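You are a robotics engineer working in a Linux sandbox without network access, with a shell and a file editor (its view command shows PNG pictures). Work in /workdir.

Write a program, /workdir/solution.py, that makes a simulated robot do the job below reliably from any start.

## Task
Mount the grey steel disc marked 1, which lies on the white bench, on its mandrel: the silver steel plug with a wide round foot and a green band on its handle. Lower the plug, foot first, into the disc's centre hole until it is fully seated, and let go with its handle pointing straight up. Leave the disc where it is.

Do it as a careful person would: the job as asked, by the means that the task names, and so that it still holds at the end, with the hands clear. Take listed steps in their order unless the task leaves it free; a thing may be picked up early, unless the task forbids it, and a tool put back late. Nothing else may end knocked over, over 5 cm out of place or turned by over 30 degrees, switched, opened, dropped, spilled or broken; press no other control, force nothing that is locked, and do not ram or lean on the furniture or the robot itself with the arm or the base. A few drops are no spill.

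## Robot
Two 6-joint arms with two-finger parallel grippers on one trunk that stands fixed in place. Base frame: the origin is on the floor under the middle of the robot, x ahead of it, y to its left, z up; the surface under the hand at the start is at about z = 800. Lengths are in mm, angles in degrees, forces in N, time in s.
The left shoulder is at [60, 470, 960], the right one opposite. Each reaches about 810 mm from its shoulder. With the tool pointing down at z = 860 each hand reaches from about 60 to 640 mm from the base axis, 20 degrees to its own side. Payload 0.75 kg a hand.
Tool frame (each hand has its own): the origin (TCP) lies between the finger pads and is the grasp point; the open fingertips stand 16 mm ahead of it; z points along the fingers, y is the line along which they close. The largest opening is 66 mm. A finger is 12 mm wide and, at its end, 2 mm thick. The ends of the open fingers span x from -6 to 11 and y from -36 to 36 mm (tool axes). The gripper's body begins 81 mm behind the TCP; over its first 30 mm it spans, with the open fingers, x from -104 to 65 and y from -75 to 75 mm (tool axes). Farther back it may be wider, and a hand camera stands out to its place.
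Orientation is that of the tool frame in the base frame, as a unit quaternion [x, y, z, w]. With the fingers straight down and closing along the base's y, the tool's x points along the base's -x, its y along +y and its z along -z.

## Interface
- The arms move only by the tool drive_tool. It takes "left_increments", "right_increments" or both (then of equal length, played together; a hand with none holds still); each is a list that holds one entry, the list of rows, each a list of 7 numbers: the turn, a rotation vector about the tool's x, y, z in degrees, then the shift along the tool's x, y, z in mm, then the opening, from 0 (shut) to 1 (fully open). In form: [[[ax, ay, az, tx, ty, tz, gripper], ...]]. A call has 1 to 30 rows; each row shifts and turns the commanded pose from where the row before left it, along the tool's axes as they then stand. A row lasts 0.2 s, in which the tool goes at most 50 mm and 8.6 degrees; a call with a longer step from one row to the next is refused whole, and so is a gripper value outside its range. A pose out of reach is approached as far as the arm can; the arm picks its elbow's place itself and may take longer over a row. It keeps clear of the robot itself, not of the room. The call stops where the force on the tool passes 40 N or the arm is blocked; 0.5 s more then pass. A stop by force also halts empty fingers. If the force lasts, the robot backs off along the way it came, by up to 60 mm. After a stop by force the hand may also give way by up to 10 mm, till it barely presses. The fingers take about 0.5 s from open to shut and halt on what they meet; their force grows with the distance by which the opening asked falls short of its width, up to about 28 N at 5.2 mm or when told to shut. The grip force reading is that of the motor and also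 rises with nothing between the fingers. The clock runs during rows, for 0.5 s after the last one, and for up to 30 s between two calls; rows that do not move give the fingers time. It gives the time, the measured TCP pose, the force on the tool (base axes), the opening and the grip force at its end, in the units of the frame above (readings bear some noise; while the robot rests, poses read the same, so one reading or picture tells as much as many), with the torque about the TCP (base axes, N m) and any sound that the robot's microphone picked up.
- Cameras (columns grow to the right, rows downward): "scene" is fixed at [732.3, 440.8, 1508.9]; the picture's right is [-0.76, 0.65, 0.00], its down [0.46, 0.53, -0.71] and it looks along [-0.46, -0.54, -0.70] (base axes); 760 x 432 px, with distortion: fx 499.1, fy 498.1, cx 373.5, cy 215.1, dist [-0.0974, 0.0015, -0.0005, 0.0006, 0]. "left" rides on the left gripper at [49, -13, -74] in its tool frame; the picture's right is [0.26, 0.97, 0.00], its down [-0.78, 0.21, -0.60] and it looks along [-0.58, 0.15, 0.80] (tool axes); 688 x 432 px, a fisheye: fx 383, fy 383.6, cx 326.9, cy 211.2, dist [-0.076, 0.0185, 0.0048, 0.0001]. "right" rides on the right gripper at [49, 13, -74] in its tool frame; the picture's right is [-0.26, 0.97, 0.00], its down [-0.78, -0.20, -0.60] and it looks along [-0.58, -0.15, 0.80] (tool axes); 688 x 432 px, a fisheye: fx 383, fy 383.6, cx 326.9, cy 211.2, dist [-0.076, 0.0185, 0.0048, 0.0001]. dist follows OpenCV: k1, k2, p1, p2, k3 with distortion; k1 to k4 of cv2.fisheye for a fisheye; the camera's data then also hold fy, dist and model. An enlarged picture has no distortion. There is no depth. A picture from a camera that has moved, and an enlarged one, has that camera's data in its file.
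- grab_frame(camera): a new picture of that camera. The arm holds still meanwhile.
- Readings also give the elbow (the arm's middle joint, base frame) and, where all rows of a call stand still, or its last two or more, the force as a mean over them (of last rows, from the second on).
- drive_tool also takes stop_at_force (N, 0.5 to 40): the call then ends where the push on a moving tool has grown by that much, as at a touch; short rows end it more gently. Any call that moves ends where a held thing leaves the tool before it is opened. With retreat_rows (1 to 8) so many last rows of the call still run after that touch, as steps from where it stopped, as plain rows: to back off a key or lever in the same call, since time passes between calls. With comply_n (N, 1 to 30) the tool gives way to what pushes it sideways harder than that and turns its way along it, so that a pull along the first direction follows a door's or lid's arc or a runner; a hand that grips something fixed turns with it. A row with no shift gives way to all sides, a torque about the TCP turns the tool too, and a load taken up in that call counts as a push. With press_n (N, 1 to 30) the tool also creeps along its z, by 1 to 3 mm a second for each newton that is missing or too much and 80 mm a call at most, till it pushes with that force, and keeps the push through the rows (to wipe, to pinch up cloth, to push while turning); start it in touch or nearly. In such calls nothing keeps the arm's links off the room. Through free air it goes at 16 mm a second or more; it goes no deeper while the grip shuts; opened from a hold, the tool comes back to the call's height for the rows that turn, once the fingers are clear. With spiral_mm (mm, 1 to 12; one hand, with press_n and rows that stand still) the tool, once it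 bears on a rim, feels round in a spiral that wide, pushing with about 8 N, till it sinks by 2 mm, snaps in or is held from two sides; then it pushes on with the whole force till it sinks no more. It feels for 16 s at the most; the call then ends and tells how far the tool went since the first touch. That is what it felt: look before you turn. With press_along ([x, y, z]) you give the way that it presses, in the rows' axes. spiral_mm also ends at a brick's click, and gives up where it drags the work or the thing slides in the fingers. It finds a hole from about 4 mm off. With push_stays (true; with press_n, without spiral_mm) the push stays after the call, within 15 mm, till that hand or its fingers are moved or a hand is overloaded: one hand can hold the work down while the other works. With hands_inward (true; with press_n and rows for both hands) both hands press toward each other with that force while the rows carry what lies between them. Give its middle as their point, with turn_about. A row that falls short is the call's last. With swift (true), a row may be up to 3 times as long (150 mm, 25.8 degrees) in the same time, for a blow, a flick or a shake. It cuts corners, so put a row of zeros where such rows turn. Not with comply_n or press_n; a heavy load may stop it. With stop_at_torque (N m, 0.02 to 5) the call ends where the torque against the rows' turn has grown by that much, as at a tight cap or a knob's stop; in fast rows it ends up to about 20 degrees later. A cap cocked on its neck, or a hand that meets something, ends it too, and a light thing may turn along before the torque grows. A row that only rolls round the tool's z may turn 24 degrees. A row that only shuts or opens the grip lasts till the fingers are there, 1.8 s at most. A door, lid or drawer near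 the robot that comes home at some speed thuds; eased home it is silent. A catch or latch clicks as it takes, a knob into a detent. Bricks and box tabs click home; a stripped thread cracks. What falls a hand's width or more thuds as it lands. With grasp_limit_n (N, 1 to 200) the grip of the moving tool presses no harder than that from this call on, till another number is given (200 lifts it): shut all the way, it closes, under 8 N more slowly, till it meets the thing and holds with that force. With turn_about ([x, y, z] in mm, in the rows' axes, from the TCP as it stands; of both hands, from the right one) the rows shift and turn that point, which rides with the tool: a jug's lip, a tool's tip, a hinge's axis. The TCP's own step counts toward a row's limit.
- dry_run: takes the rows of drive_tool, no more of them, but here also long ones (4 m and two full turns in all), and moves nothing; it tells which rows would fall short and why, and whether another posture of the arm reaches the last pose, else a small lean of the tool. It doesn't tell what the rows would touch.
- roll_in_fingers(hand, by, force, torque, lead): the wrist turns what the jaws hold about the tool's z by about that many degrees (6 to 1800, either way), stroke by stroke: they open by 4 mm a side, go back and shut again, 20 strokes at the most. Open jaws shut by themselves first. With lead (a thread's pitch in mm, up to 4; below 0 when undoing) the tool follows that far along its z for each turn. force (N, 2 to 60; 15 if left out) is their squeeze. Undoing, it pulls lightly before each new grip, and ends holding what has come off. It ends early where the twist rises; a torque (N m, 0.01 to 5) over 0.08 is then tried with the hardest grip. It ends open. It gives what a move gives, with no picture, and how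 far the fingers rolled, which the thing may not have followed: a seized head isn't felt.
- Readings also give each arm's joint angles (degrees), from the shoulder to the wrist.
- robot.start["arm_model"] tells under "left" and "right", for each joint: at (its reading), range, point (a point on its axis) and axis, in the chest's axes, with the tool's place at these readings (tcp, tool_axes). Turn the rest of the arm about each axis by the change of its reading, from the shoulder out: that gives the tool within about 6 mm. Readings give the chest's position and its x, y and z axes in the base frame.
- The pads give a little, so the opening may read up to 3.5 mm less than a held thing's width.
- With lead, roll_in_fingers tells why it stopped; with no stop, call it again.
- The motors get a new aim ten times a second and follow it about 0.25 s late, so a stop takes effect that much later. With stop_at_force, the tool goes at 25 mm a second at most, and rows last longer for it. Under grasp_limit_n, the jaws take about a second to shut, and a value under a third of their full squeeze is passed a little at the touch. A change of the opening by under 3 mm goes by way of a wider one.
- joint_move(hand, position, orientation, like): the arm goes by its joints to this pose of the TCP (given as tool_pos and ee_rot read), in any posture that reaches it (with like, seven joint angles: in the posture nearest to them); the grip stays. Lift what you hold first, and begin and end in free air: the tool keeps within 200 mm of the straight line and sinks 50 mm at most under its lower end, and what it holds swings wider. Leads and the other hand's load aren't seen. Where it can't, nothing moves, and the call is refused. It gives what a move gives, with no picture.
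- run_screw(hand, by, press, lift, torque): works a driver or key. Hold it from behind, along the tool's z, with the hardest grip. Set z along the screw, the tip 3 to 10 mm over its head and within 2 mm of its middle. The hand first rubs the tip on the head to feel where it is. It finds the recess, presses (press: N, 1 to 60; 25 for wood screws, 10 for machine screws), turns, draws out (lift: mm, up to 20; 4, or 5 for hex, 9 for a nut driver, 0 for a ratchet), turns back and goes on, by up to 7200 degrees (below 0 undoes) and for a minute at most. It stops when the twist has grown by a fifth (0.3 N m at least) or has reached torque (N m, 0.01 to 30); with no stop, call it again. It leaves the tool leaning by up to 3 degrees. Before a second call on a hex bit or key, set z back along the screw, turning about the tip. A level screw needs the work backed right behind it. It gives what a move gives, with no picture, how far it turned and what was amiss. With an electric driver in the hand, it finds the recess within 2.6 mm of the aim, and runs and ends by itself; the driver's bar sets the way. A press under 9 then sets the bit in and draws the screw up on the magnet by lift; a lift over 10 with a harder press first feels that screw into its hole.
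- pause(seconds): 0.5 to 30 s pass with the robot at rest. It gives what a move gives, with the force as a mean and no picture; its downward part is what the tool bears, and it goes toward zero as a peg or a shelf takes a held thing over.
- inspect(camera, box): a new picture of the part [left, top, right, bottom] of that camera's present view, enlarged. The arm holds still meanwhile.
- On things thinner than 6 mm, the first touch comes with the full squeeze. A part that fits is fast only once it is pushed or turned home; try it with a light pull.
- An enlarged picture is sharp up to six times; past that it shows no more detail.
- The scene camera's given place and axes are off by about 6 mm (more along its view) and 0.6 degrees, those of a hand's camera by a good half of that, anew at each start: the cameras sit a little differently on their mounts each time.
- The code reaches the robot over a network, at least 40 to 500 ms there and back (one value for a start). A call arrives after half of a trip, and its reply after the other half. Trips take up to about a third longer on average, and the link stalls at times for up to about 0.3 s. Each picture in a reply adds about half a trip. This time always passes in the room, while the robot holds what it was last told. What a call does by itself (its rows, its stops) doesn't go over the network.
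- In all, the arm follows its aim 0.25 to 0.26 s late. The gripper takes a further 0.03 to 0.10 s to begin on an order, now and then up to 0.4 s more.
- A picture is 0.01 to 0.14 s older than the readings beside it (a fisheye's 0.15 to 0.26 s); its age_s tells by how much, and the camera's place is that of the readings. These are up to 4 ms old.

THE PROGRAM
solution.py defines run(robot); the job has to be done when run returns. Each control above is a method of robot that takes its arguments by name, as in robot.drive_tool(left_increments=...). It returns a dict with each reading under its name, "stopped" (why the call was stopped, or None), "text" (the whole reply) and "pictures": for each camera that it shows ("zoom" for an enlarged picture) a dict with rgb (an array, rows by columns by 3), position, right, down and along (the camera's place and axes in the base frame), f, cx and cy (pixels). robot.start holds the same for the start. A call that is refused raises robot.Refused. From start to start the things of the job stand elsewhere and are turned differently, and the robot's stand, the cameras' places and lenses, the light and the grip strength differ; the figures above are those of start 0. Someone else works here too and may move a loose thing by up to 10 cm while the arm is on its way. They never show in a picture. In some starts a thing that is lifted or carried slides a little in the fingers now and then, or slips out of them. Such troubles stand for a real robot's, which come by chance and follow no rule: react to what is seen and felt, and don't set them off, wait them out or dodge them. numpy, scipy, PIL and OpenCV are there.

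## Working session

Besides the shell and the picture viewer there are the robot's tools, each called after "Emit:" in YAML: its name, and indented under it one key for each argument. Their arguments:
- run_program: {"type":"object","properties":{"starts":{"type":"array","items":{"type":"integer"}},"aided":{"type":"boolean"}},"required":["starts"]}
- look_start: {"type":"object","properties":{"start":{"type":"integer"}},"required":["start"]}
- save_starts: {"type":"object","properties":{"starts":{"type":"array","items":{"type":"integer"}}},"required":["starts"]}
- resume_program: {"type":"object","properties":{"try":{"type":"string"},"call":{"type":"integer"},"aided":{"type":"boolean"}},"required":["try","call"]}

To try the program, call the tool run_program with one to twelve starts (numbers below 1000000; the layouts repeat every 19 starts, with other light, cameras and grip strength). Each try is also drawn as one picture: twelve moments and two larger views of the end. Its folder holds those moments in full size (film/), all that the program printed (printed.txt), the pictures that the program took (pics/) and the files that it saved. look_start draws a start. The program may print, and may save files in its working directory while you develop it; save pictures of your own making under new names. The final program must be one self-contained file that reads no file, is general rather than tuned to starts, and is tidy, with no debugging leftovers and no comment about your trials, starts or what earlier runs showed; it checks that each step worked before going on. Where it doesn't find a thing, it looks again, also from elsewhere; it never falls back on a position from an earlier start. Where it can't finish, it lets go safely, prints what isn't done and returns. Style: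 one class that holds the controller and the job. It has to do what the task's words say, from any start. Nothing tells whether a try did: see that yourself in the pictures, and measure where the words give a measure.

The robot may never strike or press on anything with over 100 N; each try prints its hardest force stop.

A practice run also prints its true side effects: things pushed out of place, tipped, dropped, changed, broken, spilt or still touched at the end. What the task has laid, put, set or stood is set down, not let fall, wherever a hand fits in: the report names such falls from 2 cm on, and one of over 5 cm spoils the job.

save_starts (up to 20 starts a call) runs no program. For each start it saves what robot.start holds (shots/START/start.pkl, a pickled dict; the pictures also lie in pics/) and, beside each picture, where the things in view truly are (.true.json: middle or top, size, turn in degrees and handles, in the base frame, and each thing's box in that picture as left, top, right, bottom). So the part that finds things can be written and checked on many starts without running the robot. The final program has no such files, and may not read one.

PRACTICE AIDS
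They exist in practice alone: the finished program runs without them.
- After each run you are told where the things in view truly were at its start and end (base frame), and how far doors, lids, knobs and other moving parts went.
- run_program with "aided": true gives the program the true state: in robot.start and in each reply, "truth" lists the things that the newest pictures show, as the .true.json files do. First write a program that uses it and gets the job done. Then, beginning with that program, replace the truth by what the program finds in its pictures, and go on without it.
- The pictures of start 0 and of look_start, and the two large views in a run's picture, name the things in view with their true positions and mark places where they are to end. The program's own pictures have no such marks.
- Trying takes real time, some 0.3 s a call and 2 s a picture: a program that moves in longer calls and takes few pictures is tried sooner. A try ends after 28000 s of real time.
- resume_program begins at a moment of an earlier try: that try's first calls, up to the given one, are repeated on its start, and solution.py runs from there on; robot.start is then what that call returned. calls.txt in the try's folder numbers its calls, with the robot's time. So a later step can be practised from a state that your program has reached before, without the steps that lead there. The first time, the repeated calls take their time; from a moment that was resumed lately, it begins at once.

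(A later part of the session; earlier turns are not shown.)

```bash
cd /workdir; sed -n '/def raising_grip/,/def slide/p' dev/job.py
```

```text
    def raising_grip(self, hand, plug):
        """The easiest grip for standing the plug up: its strain, the way that it goes, and the tool's axes."""
        base, axis = plug
        hinge = self.unit(np.cross(axis, self.UP))
        edge = -self.FOOT[2] * np.cross(hinge, axis)
        way = np.array([edge + self.rotation(turn * hinge) @ (self.RAISING_GRIP * axis - edge)
                        for turn in np.linspace(0, self.lean(plug), 6)])
        side = hinge if hinge @ np.cross(self.UP, self.bearing(hand, base)) > 0 else -hinge
        upright, grips = np.column_stack([np.cross(side, -self.UP), side, -self.UP]), []
        for roll in (0, -10, 10, -18, 18):
            for tilt in (0, -10, 10, -20, 20, -28, 28):
                axes = self.rotation(roll * axis) @ self.rotation(tilt * side) @ upright
                points = base + way @ self.rotation(roll * axis).T - 4 * axes[:, 2]
                stretch = max(self.EASY_STRETCH, *(self.stretch(hand, point, axes) for point in points))
                strain = stretch + 10 * max(stretch - self.MOST_STRETCH, 0) + abs(tilt) / 3000 + abs(roll) / 100
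                grips.append((strain, points, axes))
        return min(grips, key=lambda grip: grip[0])

    def stand_up(self):
        """Takes the fallen plug near its top and swings it up about the edge of its foot, in a light grip."""
        hand = min(self.HANDS, key=lambda hand: self.raising_grip(hand, self.plug)[0])
        strain, way, axes = self.raising_grip(hand, self.plug)
        if strain > 1.5:
            self.plug = None
            raise RuntimeError("the plug lies out of reach")
        place = way[0] + 70 * axes[:, 0] - 40 * self.bearing(hand, way[0])
        self.travel(hand, np.array([*place[:2], self.TRAVEL_Z - 20]), axes)
        for back in (65, 36, 30, 0):
            # From close by, the foot may hide the handle; and the fingers keep off the disc.
            _, way, axes = self.raising_grip(hand, self.see_free(hand, may_hide=back < 65))
            away = axes[:, 1] * (axes[:, 1] @ self.unit((way[0] - self.disc) * [1, 1, 0]))
            aside = np.clip(self.DISC_RADIUS + 42 - self.from_hole(way[0]), 0, 18) * away
            self.move(hand, way[0] + aside - back * axes[:, 2], axes, 70, touching=not back)
        self.close_on(hand, self.plug, force=10)
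        self.holder = None
        for point in way[1:] + np.linspace(1, 0, 6)[1:, None] * (self.pose(hand)[0] - way[0]):
            self.move(hand, point, axes, 50, touching=True)
        self.grip(hand, 1.0)
        self.withdraw(hand)

    def bring(self, base, speed, touching=False, within=None):
        """Moves the held plug, upright, to have its base there; returns how far off it came to rest."""
        hand = self.holder
        (position, axes), plug = self.pose(hand), self.held_plug()
        turn = self.swing(plug[1], self.UP)
        if np.linalg.norm((base - plug[0])[:2]) > 20:
            turn = self.swing(self.bearing(hand, plug[0]), self.bearing(hand, base)) @ turn
        goal = base + turn @ (position - plug[0]), turn @ axes
        if within:
            self.settle(hand, *goal, speed, within)
        else:
            self.move(hand, *goal, speed, touching)
        return self.held_plug()[0] - base

    def held_tilt(self):
        """How far the tool leans outward when the plug in it is upright."""
        base, axis = self.held_plug()
        fingers = self.swing(axis, self.UP) @ self.pose(self.holder)[1][:, 2]
        return np.degrees(np.arctan2(fingers @ self.bearing(self.holder, base), -fingers[2]))

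    def carry(self, place):
        """Carries the plug to above a place, no higher than it takes to clear the disc."""
        hand = self.holder
        passes = self.from_hole(np.linspace(self.held_plug()[0], place, 25)).min()
        height = self.BENCH_Z + 13 + self.DISC_HEIGHT * (passes < self.DISC_RADIUS + self.LEAST_ROOM - 3)
        for _ in range(8):
            base, self.borne = self.held_plug()[0], 1.0
            way = (place - base) * [1, 1, 0]
            if np.linalg.norm(way) < 12:
                break
            if base[2] > height - 7:
                leg = way / np.ceil(np.linalg.norm(way) / 150)
                self.bring(np.array([*(base + leg)[:2], height]), 60)
            elif not self.is_off_disc(base) and not self.can_lift(hand, self.held_tilt() - 12, base):
                # It stands on the disc too far out to be lifted, and is first drawn inward over it.
                self.borne = 0.5
                self.bring(base - 25 * self.bearing(hand, base), 30, touching=True)
            elif self.bring(np.array([*base[:2], height]), 40, within=4)[2] < -7:
                self.lifting_radius = self.radius(hand, base) - self.RADIUS_PER_DEGREE * self.held_tilt() - 15
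                raise RuntimeError("the arm does not lift the plug this far out")
            self.see_held()
            if self.hold[0] @ self.hold[1] < -self.RAISING_GRIP and self.is_off_disc(self.held_plug()[0]):
                self.set_down()
                raise RuntimeError("the plug has slid in the fingers")

    def slide(self, place):
```

```bash
cd /workdir; ls; ls dev; cat dev/build.sh; wc -l dev/*.py; ls runs | tail -20
```

```text
dev
dev_v1
dev_v2
dev_v3
dev_v4
dev_v5
dev_v6
pics
runs
shots
solution.py
start0
an.py
base1.py
brief.py
build.sh
debug.py
ed.py
exp1.py
exp2.py
exp3.py
exp4.py
exp5.py
exp6.py
exp7.py
exp8.py
geo.py
geo2.py
head.py
ikt.py
job.py
kin.py
mont.py
motion.py
p1.py
p10.py
p2.py
p3.py
p4.py
p5.py
p6.py
p7.py
p8.py
p9.py
places.py
rep.py
st.py
tail.py
vision.py
vt.py
z.py
#!/bin/bash
cd /workdir/dev
cat head.py motion.py vision.py job.py > /workdir/solution.py
if [ "$1" = final ]; then cat tail.py >> /workdir/solution.py; else cat debug.py $@ >> /workdir/solution.py; fi
python3 -c "compile(open('/workdir/solution.py').read(),'s','exec')"
    23 dev/an.py
    96 dev/base1.py
    12 dev/brief.py
    71 dev/debug.py
     6 dev/ed.py
    19 dev/exp1.py
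    28 dev/exp2.py
    33 dev/exp3.py
    17 dev/exp4.py
    25 dev/exp5.py
    25 dev/exp6.py
    14 dev/exp7.py
    14 dev/exp8.py
    52 dev/geo.py
    35 dev/geo2.py
    63 dev/head.py
     9 dev/ikt.py
   532 dev/job.py
    26 dev/kin.py
    13 dev/mont.py
   224 dev/motion.py
    45 dev/p1.py
    23 dev/p10.py
    70 dev/p2.py
   107 dev/p3.py
    18 dev/p4.py
    21 dev/p5.py
    57 dev/p6.py
    51 dev/p7.py
    49 dev/p8.py
    24 dev/p9.py
     8 dev/places.py
    15 dev/rep.py
    29 dev/st.py
     4 dev/tail.py
   308 dev/vision.py
     8 dev/vt.py
    24 dev/z.py
  2198 total
023_start16
023_start2
023_start5
023_start9
024_start10
024_start16
024_start4
024_start9
025_start191
025_start192
025_start193
025_start195
025_start196
025_start198
025_start199
025_start200
025_start201
025_start204
025_start205
025_start206
```

```bash
cd /workdir/dev; cat head.py motion.py
```

```text
"""Seats the plug with the green band in the centre hole of the disc marked 1.

Both parts are found by fitting their outlines to the edges in camera pictures. A pose of
either part is (base, axis): the middle of its underside and its unit axis, so that the plug
is seated when the two poses agree. Lengths are in mm and angles in degrees.
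"""
import cv2
import numpy as np
from scipy.spatial.transform import Rotation


class MandrelJob:
    """The controller of the two arms, their cameras, and the job done with them."""

    UP = np.array([0.0, 0.0, 1.0])
    BENCH_Z = 800.0
    TRAVEL_Z = 980.0
    WORK_AREA = ((200.0, 850.0), (-620.0, 680.0))

    DISC_RADIUS, DISC_HEIGHT, MOUTH_RADIUS = 96.4, 18.0, 28.2
    # The plug's cylinders: from height, to height, radius.
    FOOT = (1.7, 21.7, 27.0)
    HANDLE = (35.7, 113.0, 12.0)
    BAND = (95.0, 105.0, 12.27)
    BAND_MIDDLE = 100.0
    # Where the fingers take the handle to lift the plug, to slide it and to stand it up.
    LIFTING_GRIP, SLIDING_GRIP, RAISING_GRIP = 62.0, 50.0, 88.0
    # The room that the standing plug's axis keeps from the disc and the bench's edge: ample and least.
    AMPLE_ROOM, LEAST_ROOM = 68.0, 45.0
    # How far the pose of a thing on the bench may seem off in a camera: sideways, in height and in tilt.
    SCENE_SPREAD, HAND_SPREAD = (20, 8, 0.7), (20, 20, 4)

    HANDS = ("left", "right")
    JOINTS = [0, 1, 3, 4, 5, 6]
    ROW_TIME = 0.2
    # How far a joint's command leads it when it turns down (first row) and up (second row):
    # for friction, and for the weights of arm and plug for each metre of the tool's lever.
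    FRICTION_LEAD = np.array([[-0.12, 0.0, -0.45, -0.1, -0.1, -0.25], [0.12, 0.0, 0.45, 0.1, 0.1, 0.25]])
    ARM_LEAD = np.array([[0.0, 4.5, 1.2, 1.0, 1.0, 0.0], [0.0, 0.4, 1.2, 1.0, 1.0, 0.0]])
    PLUG_LEAD = np.array([[0.0, 3.0, 0.6, 2.8, 2.8, 0.0], [0.0, 1.7, 0.6, 2.8, 2.8, 0.0]])
    EASY_STRETCH, MOST_STRETCH = 0.89, 0.975
    # The shoulder lifts the plug only this far out, and farther for each degree that the tool leans.
    LIFTING_RADIUS, RADIUS_PER_DEGREE = 520.0, 1.8
    LEAST_TILT, EASY_TILT, MOST_TILT = 20, 34, 42
    # The soft arm gives way outward under a push, so the foot is aimed inward: at these radii, by this much.
    AIM_RADII, AIM_INWARD = (430.0, 580.0), (0.7, 1.8)

    def __init__(self, robot):
        self.robot = robot
        self.now = dict(robot.start)
        self.arms = {hand: self.arm_model(hand) for hand in self.HANDS}
        self.command = {hand: None for hand in self.HANDS}
        self.opening = {hand: 1.0 for hand in self.HANDS}
        self.learnt_lead = {hand: np.zeros((2, 6)) for hand in self.HANDS}
        self.lifting_radius = self.LIFTING_RADIUS
        # What the cameras have shown of the error in each hand's readings.
        self.twist = {hand: np.eye(3) for hand in self.HANDS}
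        self.rise = {hand: 0.0 for hand in self.HANDS}
        # A picture of the bench, the disc's base, and the plug's pose while it is free.
        self.bench_view = self.view_of("scene", robot.start["pictures"]["scene"])
        self.disc, self.plug = None, None
        # The hand that holds the plug, the plug's pose in its tool frame, the share of weight that it bears.
        self.holder, self.hold, self.borne = None, None, 0.0

    # ---------------------------------------------------------------- arms

    def arm_model(self, hand):
        model = self.robot.start["arm_model"][hand]
        chest, axes = np.array(self.now["chest position"]), np.array(self.now["chest axes"])
        points = chest + np.array(model["point"])[self.JOINTS] @ axes
        tcp = chest + np.array(model["tcp"]) @ axes
        return {"at": np.array(model["at"])[self.JOINTS],
                "range": np.array(model["range"])[self.JOINTS],
                "points": points,
                "axes": self.unit(np.array(model["axis"])[self.JOINTS] @ axes),
                "tcp": tcp,
                "tool": Rotation.from_matrix((np.array(model["tool_axes"]) @ axes).T).as_matrix(),
                "shoulder": points[1],
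                "length": np.linalg.norm(points[2] - points[1]) + np.linalg.norm(points[4] - points[2]),
                "hand length": np.linalg.norm(tcp - points[4])}

    def forward(self, hand, joints):
        """The tool's position and axes at these joint angles, and its Jacobian for a degree."""
        arm = self.arms[hand]
        turn, shift, axes, points = np.eye(3), np.zeros(3), [], []
        for axis, point, change in zip(arm["axes"], arm["points"], np.radians(joints - arm["at"])):
            axes.append(turn @ axis)
            points.append(turn @ point + shift)
            turn = turn @ cv2.Rodrigues(axis * change)[0]
            shift = points[-1] - turn @ point
        tcp, axes = turn @ arm["tcp"] + shift, np.array(axes)
        jacobian = np.hstack([np.cross(axes, tcp - points), arm["hand length"] * axes]).T
        return tcp, turn @ arm["tool"], np.radians(jacobian)

    def inverse(self, hand, position, axes, joints, calm=False):
        """The joint angles near the given ones that come closest to a pose.

        When calm, the tool rather turns about the vertical than the forearm rolls round a straight wrist.
        """
        low, high = self.arms[hand]["range"].T
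        low = np.maximum(low, [-180, -180, 18, -180, -180, -180])
        weights = np.array([1, 1, 1, 0.4, 0.4, 0.1])
        for _ in range(60):
            tcp, tool, jacobian = self.forward(hand, joints)
            turn = Rotation.from_matrix(axes @ tool.T).as_rotvec()
            error = weights * np.concatenate([position - tcp, self.arms[hand]["hand length"] * turn])
            jacobian = weights[:, None] * jacobian
            stiff = calm * 0.3 * np.exp(-(joints[4] / 18) ** 2) * np.eye(6)[3]
            at_end = (joints <= low) | (joints >= high)
            step = np.linalg.solve(jacobian.T @ jacobian + np.diag(0.002 + stiff + 1000 * at_end),
                                   jacobian.T @ error - stiff * joints)
            joints = np.clip(joints + step * 10 / max(10, np.abs(step).max()), low, high)
            if np.abs(step).max() < 0.005:
                break
        return joints

    def read_pose(self, hand):
        return (np.array(self.now[hand + "_tool_pos"]),
                Rotation.from_quat(self.now[hand + "_ee_rot"]).as_matrix())

    def read_joints(self, hand):
        angles = np.array(self.now[hand + "_joint angles"])[self.JOINTS]
        return self.inverse(hand, *self.read_pose(hand), angles)

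    def pose(self, hand):
        """The tool's pose, corrected by what its camera has shown."""
        position, axes = self.read_pose(hand)
        return position + self.rise[hand] * self.UP, axes @ self.twist[hand]

    def call(self, control, **arguments):
        try:
            reply = getattr(self.robot, control)(**arguments)
        except self.robot.Refused as refusal:
            raise RuntimeError(f"{control} was refused: {refusal}") from None
        self.now.update({name: value for name, value in reply.items() if name.startswith(self.HANDS)})
        return reply

    def lead(self, hand, joints, ways):
        """How far each joint's command must lead it to turn it down (-1), hold it (0) or turn it up (1)."""
        levers = np.degrees(self.forward(hand, joints)[2][2]) / 1000
        weight = self.ARM_LEAD + self.borne * (hand == self.holder) * self.PLUG_LEAD
        down, up = self.FRICTION_LEAD + weight * levers + self.learnt_lead[hand]
        return (up + down) / 2 + ways * (up - down) / 2

    def commanded(self, hand):
        """The commanded pose. Where it is not known, it is set to the one that holds the arm still."""
        if self.command[hand] is None:
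            joints = self.read_joints(hand)
            position, axes, _ = self.forward(hand, joints + self.lead(hand, joints, 0))
            try:
                stopped = self.call("joint_move", hand=hand, position=position.tolist(),
                                    orientation=Rotation.from_matrix(axes).as_quat().tolist(),
                                    like=list(self.now[hand + "_joint angles"]))["stopped"]
            except RuntimeError:
                stopped = True
            self.command[hand] = self.read_pose(hand) if stopped else (position, axes)
        return self.command[hand]

    def drive(self, hand, poses, **options):
        """Commands the poses, one a row. After a stop or a row that falls short, the command is not known."""
        rows, after = [], []
        position, axes = self.commanded(hand)
        for goal, goal_axes in poses:
            turn = Rotation.from_matrix(axes.T @ goal_axes).as_rotvec(degrees=True)
            parts = int(max(np.linalg.norm(goal - position) / 48, np.linalg.norm(turn) / 8.4)) + 1
            shift = (goal - position) / parts
            for _ in range(parts):
                rows.append([*map(float, turn / parts), *map(float, shift @ axes), self.opening[hand]])
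                position, axes = position + shift, axes @ self.rotation(turn / parts)
                after.append((position, axes))
        for first in range(0, len(rows), 30):
            self.command[hand] = None
            reply = self.call("drive_tool", **{hand + "_increments": [rows[first:first + 30]]}, **options)
            if reply["stopped"]:
                raise RuntimeError(reply["stopped"])
            if "out of reach" in reply["text"]:
                break
            self.command[hand] = after[first:first + 30][-1]

    def move(self, hand, position, axes, speed=180.0, touching=False):
        """Moves the tool in a straight line and returns how far from the goal it came to rest."""
        command = self.commanded(hand)
        start, start_axes = self.pose(hand)
        turn = Rotation.from_matrix(start_axes.T @ axes).as_rotvec(degrees=True)
        seconds = max(np.linalg.norm(position - start) / speed, np.linalg.norm(turn) / 30)
        count = int(seconds / self.ROW_TIME) + 1
        shares = np.linspace(0, 1, count + 1)[1:]
        if count > 2:
            shares = np.array([0.3 / count, *shares[:-1], 1 - 0.3 / count, 1])
        joints = turned_at = self.read_joints(hand)
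        lead = self.inverse(hand, *command, joints) - joints
        ways, runs, poses = np.zeros(6), np.zeros(6), []
        for share in [*shares, 1, 1]:
            joints = self.inverse(hand, start + share * (position - start) - self.rise[hand] * self.UP,
                                  start_axes @ self.rotation(share * turn) @ self.twist[hand].T, joints, True)
            change = np.where(np.abs(joints - turned_at) > 0.07, joints - turned_at, 0)
            runs = np.where(change * ways < 0, 0, runs) + np.abs(change)
            ways, turned_at = np.where(change != 0, np.sign(change), ways), turned_at + change
            lead = lead + np.clip(self.lead(hand, joints, ways) - lead, -1.5, 1.5)
            poses.append(self.forward(hand, joints + lead)[:2])
        self.drive(hand, poses)
        off = self.pose(hand)[0] - position
        if not touching:
            self.learn_lead(hand, joints, ways, runs)
            if np.linalg.norm(off) > 30:
                self.command[hand] = None
        return off

    def learn_lead(self, hand, goal, ways, runs):
        """Adjusts the leads of the three big joints by what they fell short in a move through free air."""
        short = (goal - self.read_joints(hand)) * [1, 1, 1, 0, 0, 0]
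        if np.abs(short).max() < 1.3:
            change = short * np.where(runs > 1, 0.6, 0.4) * np.array([ways < 0, ways > 0])
            self.learnt_lead[hand] = np.clip(self.learnt_lead[hand] + change, -0.6, 0.6)

    def settle(self, hand, position, axes, speed=180.0, within=2.0):
        """Moves to a pose and corrects until the readings agree with it, unless something holds the tool back."""
        for _ in range(3):
            if not within < np.linalg.norm(self.move(hand, position, axes, speed)) < 12:
                break

    def grip(self, hand, opening, force=200):
        command = self.commanded(hand)
        self.opening[hand] = opening
        self.drive(hand, [command] * (5 if force == 200 else 9), grasp_limit_n=force)

    def radius(self, hand, point):
        """The level distance from the shoulder to a point."""
        return np.linalg.norm((point - self.arms[hand]["shoulder"])[..., :2], axis=-1)

    def bearing(self, hand, point):
        """The level direction from the shoulder to a point."""
        return self.unit((point - self.arms[hand]["shoulder"]) * [1, 1, 0])

    def nearer_hand(self, point):
        return min(self.HANDS, key=lambda hand: self.radius(hand, point))

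    def leaning(self, hand, point, tilt):
        """Tool axes with the fingers down and leant outward by the tilt, the camera behind them."""
        out = self.bearing(hand, point)
        side = np.cross(self.UP, out)
        return self.rotation(-tilt * side) @ np.column_stack([-out, side, -self.UP])

    def stretch(self, hand, position, axes):
        """The share of the arm's length that a pose takes."""
        arm = self.arms[hand]
        return np.linalg.norm(position - arm["hand length"] * axes[:, 2] - arm["shoulder"]) / arm["length"]

    def reaching_tilt(self, hand, base):
        """The least tilt of the tool with which the hand reaches a plug there with ease, or None."""
        tilts = np.arange(self.LEAST_TILT, 61, 5)
        held = base + self.LIFTING_GRIP * self.UP
        stretches = np.array([self.stretch(hand, held, self.leaning(hand, base, tilt)) for tilt in tilts])
        if stretches.min() > self.MOST_STRETCH:
            return None
        return int(tilts[np.argmax(stretches <= max(self.EASY_STRETCH, stretches.min()))])

    def lifting_tilt(self, hand, *places):
        """The tilt of the tool that suits lifting a plug at these places."""
        tilt = (self.radius(hand, np.array(places)).max() + 20 - self.lifting_radius) / self.RADIUS_PER_DEGREE
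        return float(np.clip(tilt, self.LEAST_TILT, self.MOST_TILT))

    def can_lift(self, hand, tilt, *places):
        return self.radius(hand, np.array(places)).max() <= self.lifting_radius + self.RADIUS_PER_DEGREE * tilt

    def withdraw(self, hand):
        """Raises the empty hand to the height for travelling."""
        position, axes = self.pose(hand)
        if position[2] < self.TRAVEL_Z - 25:
            if self.stretch(hand, position + 120 * self.UP, axes) > 0.93:
                position = position - 50 * self.bearing(hand, position)
            self.move(hand, np.array([*position[:2], self.TRAVEL_Z]), axes, 100)

    def park(self, hand):
        """Brings the empty hand to its own side, clear of the work."""
        shoulder = self.arms[hand]["shoulder"]
        place = shoulder + [240, -80 * np.sign(shoulder[1]), 110]
        if np.linalg.norm(self.pose(hand)[0] - place) > 40:
            self.withdraw(hand)
            self.move(hand, place, self.leaning(hand, place, 0), 220)

    def travel(self, hand, position, axes):
        """Brings the empty, open hand to a pose above the work, the other hand out of its way."""
        self.park(self.HANDS[hand == "left"])
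        self.withdraw(hand)
        self.opening[hand] = 1.0
        self.move(hand, position, axes, 220)
```

```bash
cd /workdir/dev; cat vision.py
```

```text
    # ---------------------------------------------------------------- geometry

    @staticmethod
    def unit(v):
        return v / np.maximum(np.linalg.norm(v, axis=-1, keepdims=True), 1e-9)

    @staticmethod
    def angle(a, b):
        return np.degrees(np.arctan2(np.linalg.norm(np.cross(a, b), axis=-1), np.sum(a * b, -1)))

    @staticmethod
    def rotation(vector):
        return Rotation.from_rotvec(vector, degrees=True).as_matrix()

    def swing(self, a, b):
        """The smallest rotation that takes the direction a to b."""
        return self.rotation(self.unit(np.cross(a, b)) * self.angle(a, b))

    def across(self, axis):
        """Two unit vectors square to the axis and to each other."""
        first = self.unit(np.cross(np.eye(3)[np.argmin(np.abs(axis))], axis))
        return first, np.cross(axis, first)

    def cone(self, axis, half_angle, step):
        """Evenly spread directions within half_angle of the axis."""
        count = int(4 * np.pi * np.sin(np.radians(half_angle) / 2) ** 2 / np.radians(step) ** 2) + 1
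        k = np.arange(count)[:, None]
        high = 1 - (1 - np.cos(np.radians(half_angle))) * k / count
        around = k * np.pi * (3 - np.sqrt(5))
        first, second = self.across(axis)
        return high * axis + np.sqrt(1 - high ** 2) * (np.cos(around) * first + np.sin(around) * second)

    # ---------------------------------------------------------------- cameras

    @staticmethod
    def distort(view, x, y, z):
        """Picture coordinates, in focal lengths, of points given in the camera's axes."""
        if view.get("model") == "fisheye":
            radius = np.hypot(x, y) + 1e-9
            off = np.arctan2(radius, z)
            scale = off * np.polyval([*view["dist"][3::-1], 1], off * off) / radius
            return x * scale, y * scale
        a, b = x / np.maximum(z, 1e-6), y / np.maximum(z, 1e-6)
        if view.get("dist") is None:
            return a, b
        k1, k2, p1, p2, k3 = view["dist"]
        rr = np.minimum(a * a + b * b, 1.5)
        scale = 1 + rr * (k1 + rr * (k2 + rr * k3))
        return (a * scale + 2 * p1 * a * b + p2 * (rr + 2 * a * a),
                b * scale + 2 * p2 * a * b + p1 * (rr + 2 * b * b))

    def project(self, view, points):
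        local = (points - view["position"]) @ view["axes"]
        a, b = self.distort(view, local[..., 0], local[..., 1], local[..., 2])
        return np.stack([view["cx"] + view["f"] * a, view["cy"] + view.get("fy", view["f"]) * b], -1)

    def rays(self, view, pixels):
        wanted = (pixels - [view["cx"], view["cy"]]) / [view["f"], view.get("fy", view["f"])]
        guess = wanted.copy()
        for _ in range(20):
            radius = np.linalg.norm(guess, axis=-1, keepdims=True) + 1e-9
            if view.get("model") == "fisheye":
                local = np.concatenate([guess * np.sin(radius) / radius, np.cos(radius)], -1)
            else:
                local = np.concatenate([guess, np.ones_like(radius)], -1)
            guess += wanted - np.stack(self.distort(view, *np.moveaxis(local, -1, 0)), -1)
        return self.unit(local @ view["axes"].T)

    def make_view(self, picture, position, axes, fingers=()):
        """A picture with its camera's pose, its usable part and its sharp edges.

        An edge is kept as strength times (cos, sin) of twice its normal's angle, so that it
        counts for a model edge of the same direction and against one that crosses it.
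        """
        view = dict(picture, position=position, axes=axes)
        rgb = picture["rgb"].astype(np.float32)
        usable = np.zeros(rgb.shape[:2], np.uint8)
        usable[3:-3, 3:-3] = 1
        for corners in fingers:
            pixels = np.clip(self.project(view, corners), -5000, 5000)
            cv2.fillConvexPoly(usable, cv2.convexHull(np.round(pixels).astype(np.int32)), 0)
        fine = cv2.GaussianBlur(rgb, (0, 0), 1.1)
        broad = cv2.GaussianBlur(rgb, (0, 0), 3.5)
        gx, gy, bx, by = (cv2.Sobel(image, cv2.CV_32F, dx, 1 - dx) / 8
                          for image in (fine, broad) for dx in (1, 0))
        size = np.sqrt((gx * gx + gy * gy).mean(2)) + 1e-6
        sharp = np.clip((gx * (gx - bx) + gy * (gy - by)).mean(2) / size, 0, size)
        strength = sharp / (sharp + max(0.8, 3.0 * np.median(size)))
        doubled = np.dstack([(gx * gx - gy * gy).mean(2), (2 * gx * gy).mean(2)]) / size[..., None] ** 2
        view.update(image=fine, usable=usable, edges=doubled * (strength * usable)[..., None])
        return view

    @staticmethod
    def sample(image, pixels):
        """The image's values at an array of pixels with two leading axes; zero outside."""
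        pixels = np.clip(pixels, -9, 9000).astype(np.float32)
        return cv2.remap(image, pixels[..., 0], pixels[..., 1], cv2.INTER_LINEAR)

    # ---------------------------------------------------------------- outlines

    def behind_plug(self, points, eye, base, axis, margin):
        """Which points the plug, grown by the margin, hides from the eye."""
        start, way = points - base, eye - points
        start_h, way_h = np.sum(start * axis, -1), np.sum(way * axis, -1)
        a = np.sum(way * way, -1) - way_h ** 2 + 1e-9
        b = np.sum(start * way, -1) - start_h * way_h
        c = np.sum(start * start, -1) - start_h ** 2
        way_h = np.where(np.abs(way_h) < 1e-6, 1e-6, way_h)
        hidden = False
        for low, high, radius in (self.FOOT, self.HANDLE):
            root = np.sqrt(np.maximum(b * b - a * (c - (radius + margin) ** 2), 0))
            ends = (low - margin - start_h) / way_h, (high + margin - start_h) / way_h
            enters = np.maximum(np.maximum((-b - root) / a, np.minimum(*ends)), 0)
            hidden = hidden | (enters < np.minimum((-b + root) / a, np.maximum(*ends)))
        return hidden

    def plug_outline(self, base, axis, eye, above=0.0):
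        """Points, tangents and visibility of the plug's edges higher than a given height.

        base and axis may hold many poses, one a row.
        """
        table = [(height, radius, around, 0)
                 for height, radius, count in ((self.FOOT[0], self.FOOT[2], 36),
                                               (self.FOOT[1], self.FOOT[2], 72),
                                               (self.HANDLE[0], self.HANDLE[2], 16),
                                               (self.BAND[0], self.BAND[2], 40),
                                               (self.BAND[1], self.BAND[2], 40))
                 for around in np.linspace(-np.pi, np.pi, count, endpoint=False)]
        table += [(height, radius, 0, side)
                  for (low, high, radius), count in ((self.FOOT, 6), (self.BAND, 4),
                                                     ((self.HANDLE[0], self.BAND[0], self.HANDLE[2]), 20))
                  for height in np.linspace(low + 1.5, high - 1.5, count) for side in (-1, 1)]
        height, radius, around, side = np.array([row for row in table if row[0] > above]).T[..., None]
        base, axis = base[..., None, :], axis[..., None, :]
        front = eye - base
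        front = front - axis * np.sum(front * axis, -1, keepdims=True)
        distance = np.linalg.norm(front, axis=-1, keepdims=True) + 1e-6
        front = front / distance
        left = np.cross(axis, front)
        around = around + side * np.arccos(np.minimum(radius / distance, 1))
        points = base + height * axis + radius * (np.cos(around) * front + np.sin(around) * left)
        tangents = np.where(side == 0, np.cos(around) * left - np.sin(around) * front, axis)
        seen = ~self.behind_plug(points, eye, base, axis, -0.15)
        on_band = (side == 0) & (radius == self.BAND[2])
        return points, tangents, seen & (~on_band | (np.cos(around) * distance > radius))[..., 0]

    def disc_outline(self, base, axis, eye, plug=None):
        """Points, tangents and visibility of the two edges of the disc's upper face."""
        around = np.concatenate([np.linspace(0, 2 * np.pi, n, endpoint=False) for n in (200, 80)])[:, None]
        radius = np.repeat([self.DISC_RADIUS, self.MOUTH_RADIUS], (200, 80))[:, None]
        first, second = self.across(axis)
        outward = np.cos(around) * first + np.sin(around) * second
        points = base + self.DISC_HEIGHT * axis + radius * outward
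        seen = np.ones(len(points), bool) if plug is None else ~self.behind_plug(points, eye, *plug, 1.5)
        return points, np.cross(axis, outward), seen

    # ---------------------------------------------------------------- fitting

    def trace(self, view, points, tangents, seen):
        """An outline's pixels, its normals in the picture, and where it can be seen."""
        pixels = self.project(view, points)
        along = self.unit(self.project(view, points + 0.1 * tangents) - pixels)
        usable = self.sample(view["usable"], pixels.reshape(-1, *pixels.shape[-2:])).reshape(seen.shape)
        return pixels, along[..., ::-1] * [-1, 1], seen & (usable > 0)

    def response(self, edges, pixels, normals):
        found = self.sample(edges, pixels)
        nx, ny = normals[..., 0], normals[..., 1]
        return found[..., 0] * (nx * nx - ny * ny) + found[..., 1] * 2 * nx * ny

    def fit(self, view, outline, pose, reach, spread, pivot=0.0):
        """Draws a pose onto the picture's edges, looking up to reach mm to either side.

        spread tells how far the given pose is trusted: across its axis, along it, and in tilt
        about the point that lies pivot mm up the axis. Returns the pose and the number and
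        share of its visible outline points that lie on an edge.
        """
        first, second = self.across(pose[1])
        centre = pose[0] + pivot * pose[1]
        shifts = np.array([first, second, pose[1]])
        prior = np.diag(1 / np.array([spread[0], spread[0], spread[1], spread[2], spread[2]]) ** 2)
        per_mm = view["f"] / np.linalg.norm(centre - view["position"])
        state, hits, share = np.zeros(5), 0, 0.0

        def placed():
            axis = self.rotation(state[3:] @ shifts[:2]) @ pose[1]
            return centre + state[:3] @ shifts - pivot * axis, axis

        for window in [*np.geomspace(max(reach * per_mm, 2.5), 2.5, 8), 2.5, 2.5]:
            points, tangents, seen = outline(*placed(), view["position"])
            pixels, normals, seen = self.trace(view, points, tangents, seen)
            if seen.sum() < 12:
                return pose, 0, 0.0
            points, pixels, normals = points[seen], pixels[seen], normals[seen]
            offsets = np.linspace(-window, window, 2 * int(3 * window) + 1)
            line = pixels[:, None] + offsets[:, None] * normals[:, None]
            found = cv2.blur(self.response(view["edges"], line, normals[:, None]), (3, 1))
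            peaks = (found[:, 1:-1] >= found[:, 2:]) & (found[:, 1:-1] > found[:, :-2])
            weighed = peaks * found[:, 1:-1] * np.exp(-1.5 * (offsets[1:-1] / window) ** 2)
            best, rows = weighed.argmax(1) + 1, np.arange(len(pixels))
            low, top, high = (found[rows, best + k] for k in (-1, 0, 1))
            finer = np.clip(0.5 * (high - low) / np.maximum(2 * top - low - high, 1e-6), -0.5, 0.5)
            gaps = offsets[best] + finer * (offsets[1] - offsets[0])
            trust = np.where(weighed.max(1) > 0, np.clip(top, 0, 1), 0)
            arms = points - centre - state[:3] @ shifts
            motions = [*shifts, *(np.radians(np.cross(turn, arms)) for turn in shifts[:2])]
            slopes = np.array([np.sum((self.project(view, points + 0.05 * motion) - pixels) * normals, 1)
                               for motion in motions]).T / 0.05
            step, tolerance = np.zeros(5), max(0.35 * window, 0.7)
            for _ in range(4):
                weights = trust / (1 + ((gaps - slopes @ step) / tolerance) ** 2) ** 2 / tolerance ** 2
                step = np.linalg.solve(slopes.T @ (slopes * weights[:, None]) + prior,
                                       slopes.T @ (gaps * weights) - prior @ state)
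            state += step
            hits = int(np.sum((trust > 0.2) & (np.abs(gaps) < max(1.0, 0.3 * per_mm))))
            share = hits / len(pixels)
        return placed(), hits, share

    @staticmethod
    def merit(found):
        return found[1] * found[2]

    def fit_in_depth(self, view, outline, pose, reach, spread, depths, pivot=0.0):
        """The best of the fits that begin these distances nearer or farther along the line of sight."""
        sight, fits = self.unit(pose[0] + pivot * pose[1] - view["position"]), []
        for depth in depths:
            fits.append(self.fit(view, outline, (pose[0] + depth * sight, pose[1]), reach, spread, pivot))
            if fits[-1][2] > 0.86:
                break
        return max(fits, key=self.merit)

    # ---------------------------------------------------------------- the plug in a picture

    def green_patches(self, view):
        """The rays through each patch that is as green as the band, largest patch first."""
        red, green, blue = np.moveaxis(view["rgb"].astype(np.float32), -1, 0)
        excess = cv2.GaussianBlur((green - np.maximum(red, blue)) / (green + 25), (0, 0), 0.7)
        count, labels, stats, _ = cv2.connectedComponentsWithStats(
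            cv2.morphologyEx(np.uint8(excess > 0.05), cv2.MORPH_CLOSE, np.ones((3, 3))))
        patches = []
        for label in 1 + np.argsort(-stats[1:, cv2.CC_STAT_AREA])[:8]:
            rows, columns = np.nonzero(labels == label)
            if len(rows) >= 6 and excess[rows, columns].max() > 0.11:
                pixels = np.column_stack([columns, rows])[::1 + len(rows) // 600]
                patches.append(self.rays(view, pixels.astype(float)))
        return patches

    def plug_at_patch(self, view, outline, rays, axes, blur):
        """The plug whose band is this patch and whose axis is about one of the given ones."""
        eye, sight = view["position"], self.unit(rays.mean(0))
        axes = axes[np.abs(axes @ sight) < np.cos(np.radians(8))]
        if not len(axes):
            return None, 0, 0.0
        sideways = self.unit(np.cross(axes, sight))
        low, high = np.percentile(rays @ sideways.T, [0.5, 99.5], axis=0)[..., None]
        distance = 2 * self.BAND[2] / np.maximum(high - low, 1e-3)
        front = np.cross(axes, sideways)
        middles = eye + distance * self.unit(sight + sideways * (low + high) / 2)
        inward = np.pi / 4 * self.BAND[2] * front
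        middles -= inward - sight * (inward @ sight)[:, None]
        bases = middles - self.BAND_MIDDLE * axes
        pixels, normals, seen = self.trace(view, *outline(bases, axes, eye))
        edges = cv2.GaussianBlur(view["edges"], (0, 0), blur * view["f"] / np.median(distance))
        scores = np.sum(self.response(edges, pixels, normals) * seen, 1)
        fits = []
        while len(fits) < 4 and np.isfinite(scores.max()):
            k = scores.argmax()
            slack = 4 + 0.03 * distance[k, 0]
            fits.append(self.fit(view, outline, (bases[k], axes[k]), 3 * blur, (slack, slack, 6),
                                 self.BAND_MIDDLE))
            scores[self.angle(axes, axes[k]) < 3 * blur] = -np.inf
        return max(fits, key=self.merit)

    # ---------------------------------------------------------------- the disc in a picture

    def rings(self, view, xs, ys, height):
        """Places where a disc with its underside at this height may lie, likeliest first."""
        cell, rim = 2.0, self.DISC_RADIUS + 8
        gx, gy = np.meshgrid(np.arange(xs[0] - rim, xs[1] + rim, cell), np.arange(ys[0] - rim, ys[1] + rim, cell))
        level = np.dstack([gx, gy, np.full_like(gx, height + self.DISC_HEIGHT)])
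        pixels = self.project(view, level)
        grey = cv2.GaussianBlur(np.log(self.sample(view["image"], pixels).mean(2) + 20), (0, 0), 1.0)
        usable = cv2.erode(self.sample(view["usable"], pixels), np.ones((5, 5)))
        slope = (cv2.Sobel(grey, cv2.CV_32F, 1, 0) + 1j * cv2.Sobel(grey, cv2.CV_32F, 0, 1)) * usable
        doubled = slope ** 2 / (np.abs(slope) ** 2 + 0.15 ** 2)
        steps = np.arange(-int(rim / cell), int(rim / cell) + 1) * cell
        offset = steps + 1j * steps[:, None]
        kernel = sum(weight * np.exp(-0.5 * ((np.abs(offset) - radius) / 2.5) ** 2) / radius
                     for radius, weight in ((self.DISC_RADIUS, 0.08), (self.MOUTH_RADIUS, 0.03)))
        kernel = kernel * np.exp(2j * np.angle(offset))
        scores = sum(cv2.filter2D(np.float32(part(doubled)), -1, np.float32(part(kernel)),
                                  borderType=cv2.BORDER_CONSTANT) for part in (np.real, np.imag))
        scores[(gx < xs[0]) | (gx > xs[1]) | (gy < ys[0]) | (gy > ys[1])] = 0
        places = []
        while len(places) < 4 and scores.max() > 0.1:
            k = np.unravel_index(scores.argmax(), scores.shape)
            places.append(np.array([gx[k], gy[k], height]))
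            scores[np.hypot(gx - gx[k], gy - gy[k]) < 60] = 0
        return places

    def polar(self, view, disc, radii, count):
        """The disc's top unrolled: one row for each radius, count columns around."""
        first, second = self.across(disc[1])
        around = np.linspace(0, -2 * np.pi, count, endpoint=False)[:, None]
        outward = np.cos(around) * first + np.sin(around) * second
        pixels = self.project(view, disc[0] + self.DISC_HEIGHT * disc[1] + radii[:, None, None] * outward)
        return self.sample(view["image"], pixels), self.sample(view["usable"], pixels) > 0
```

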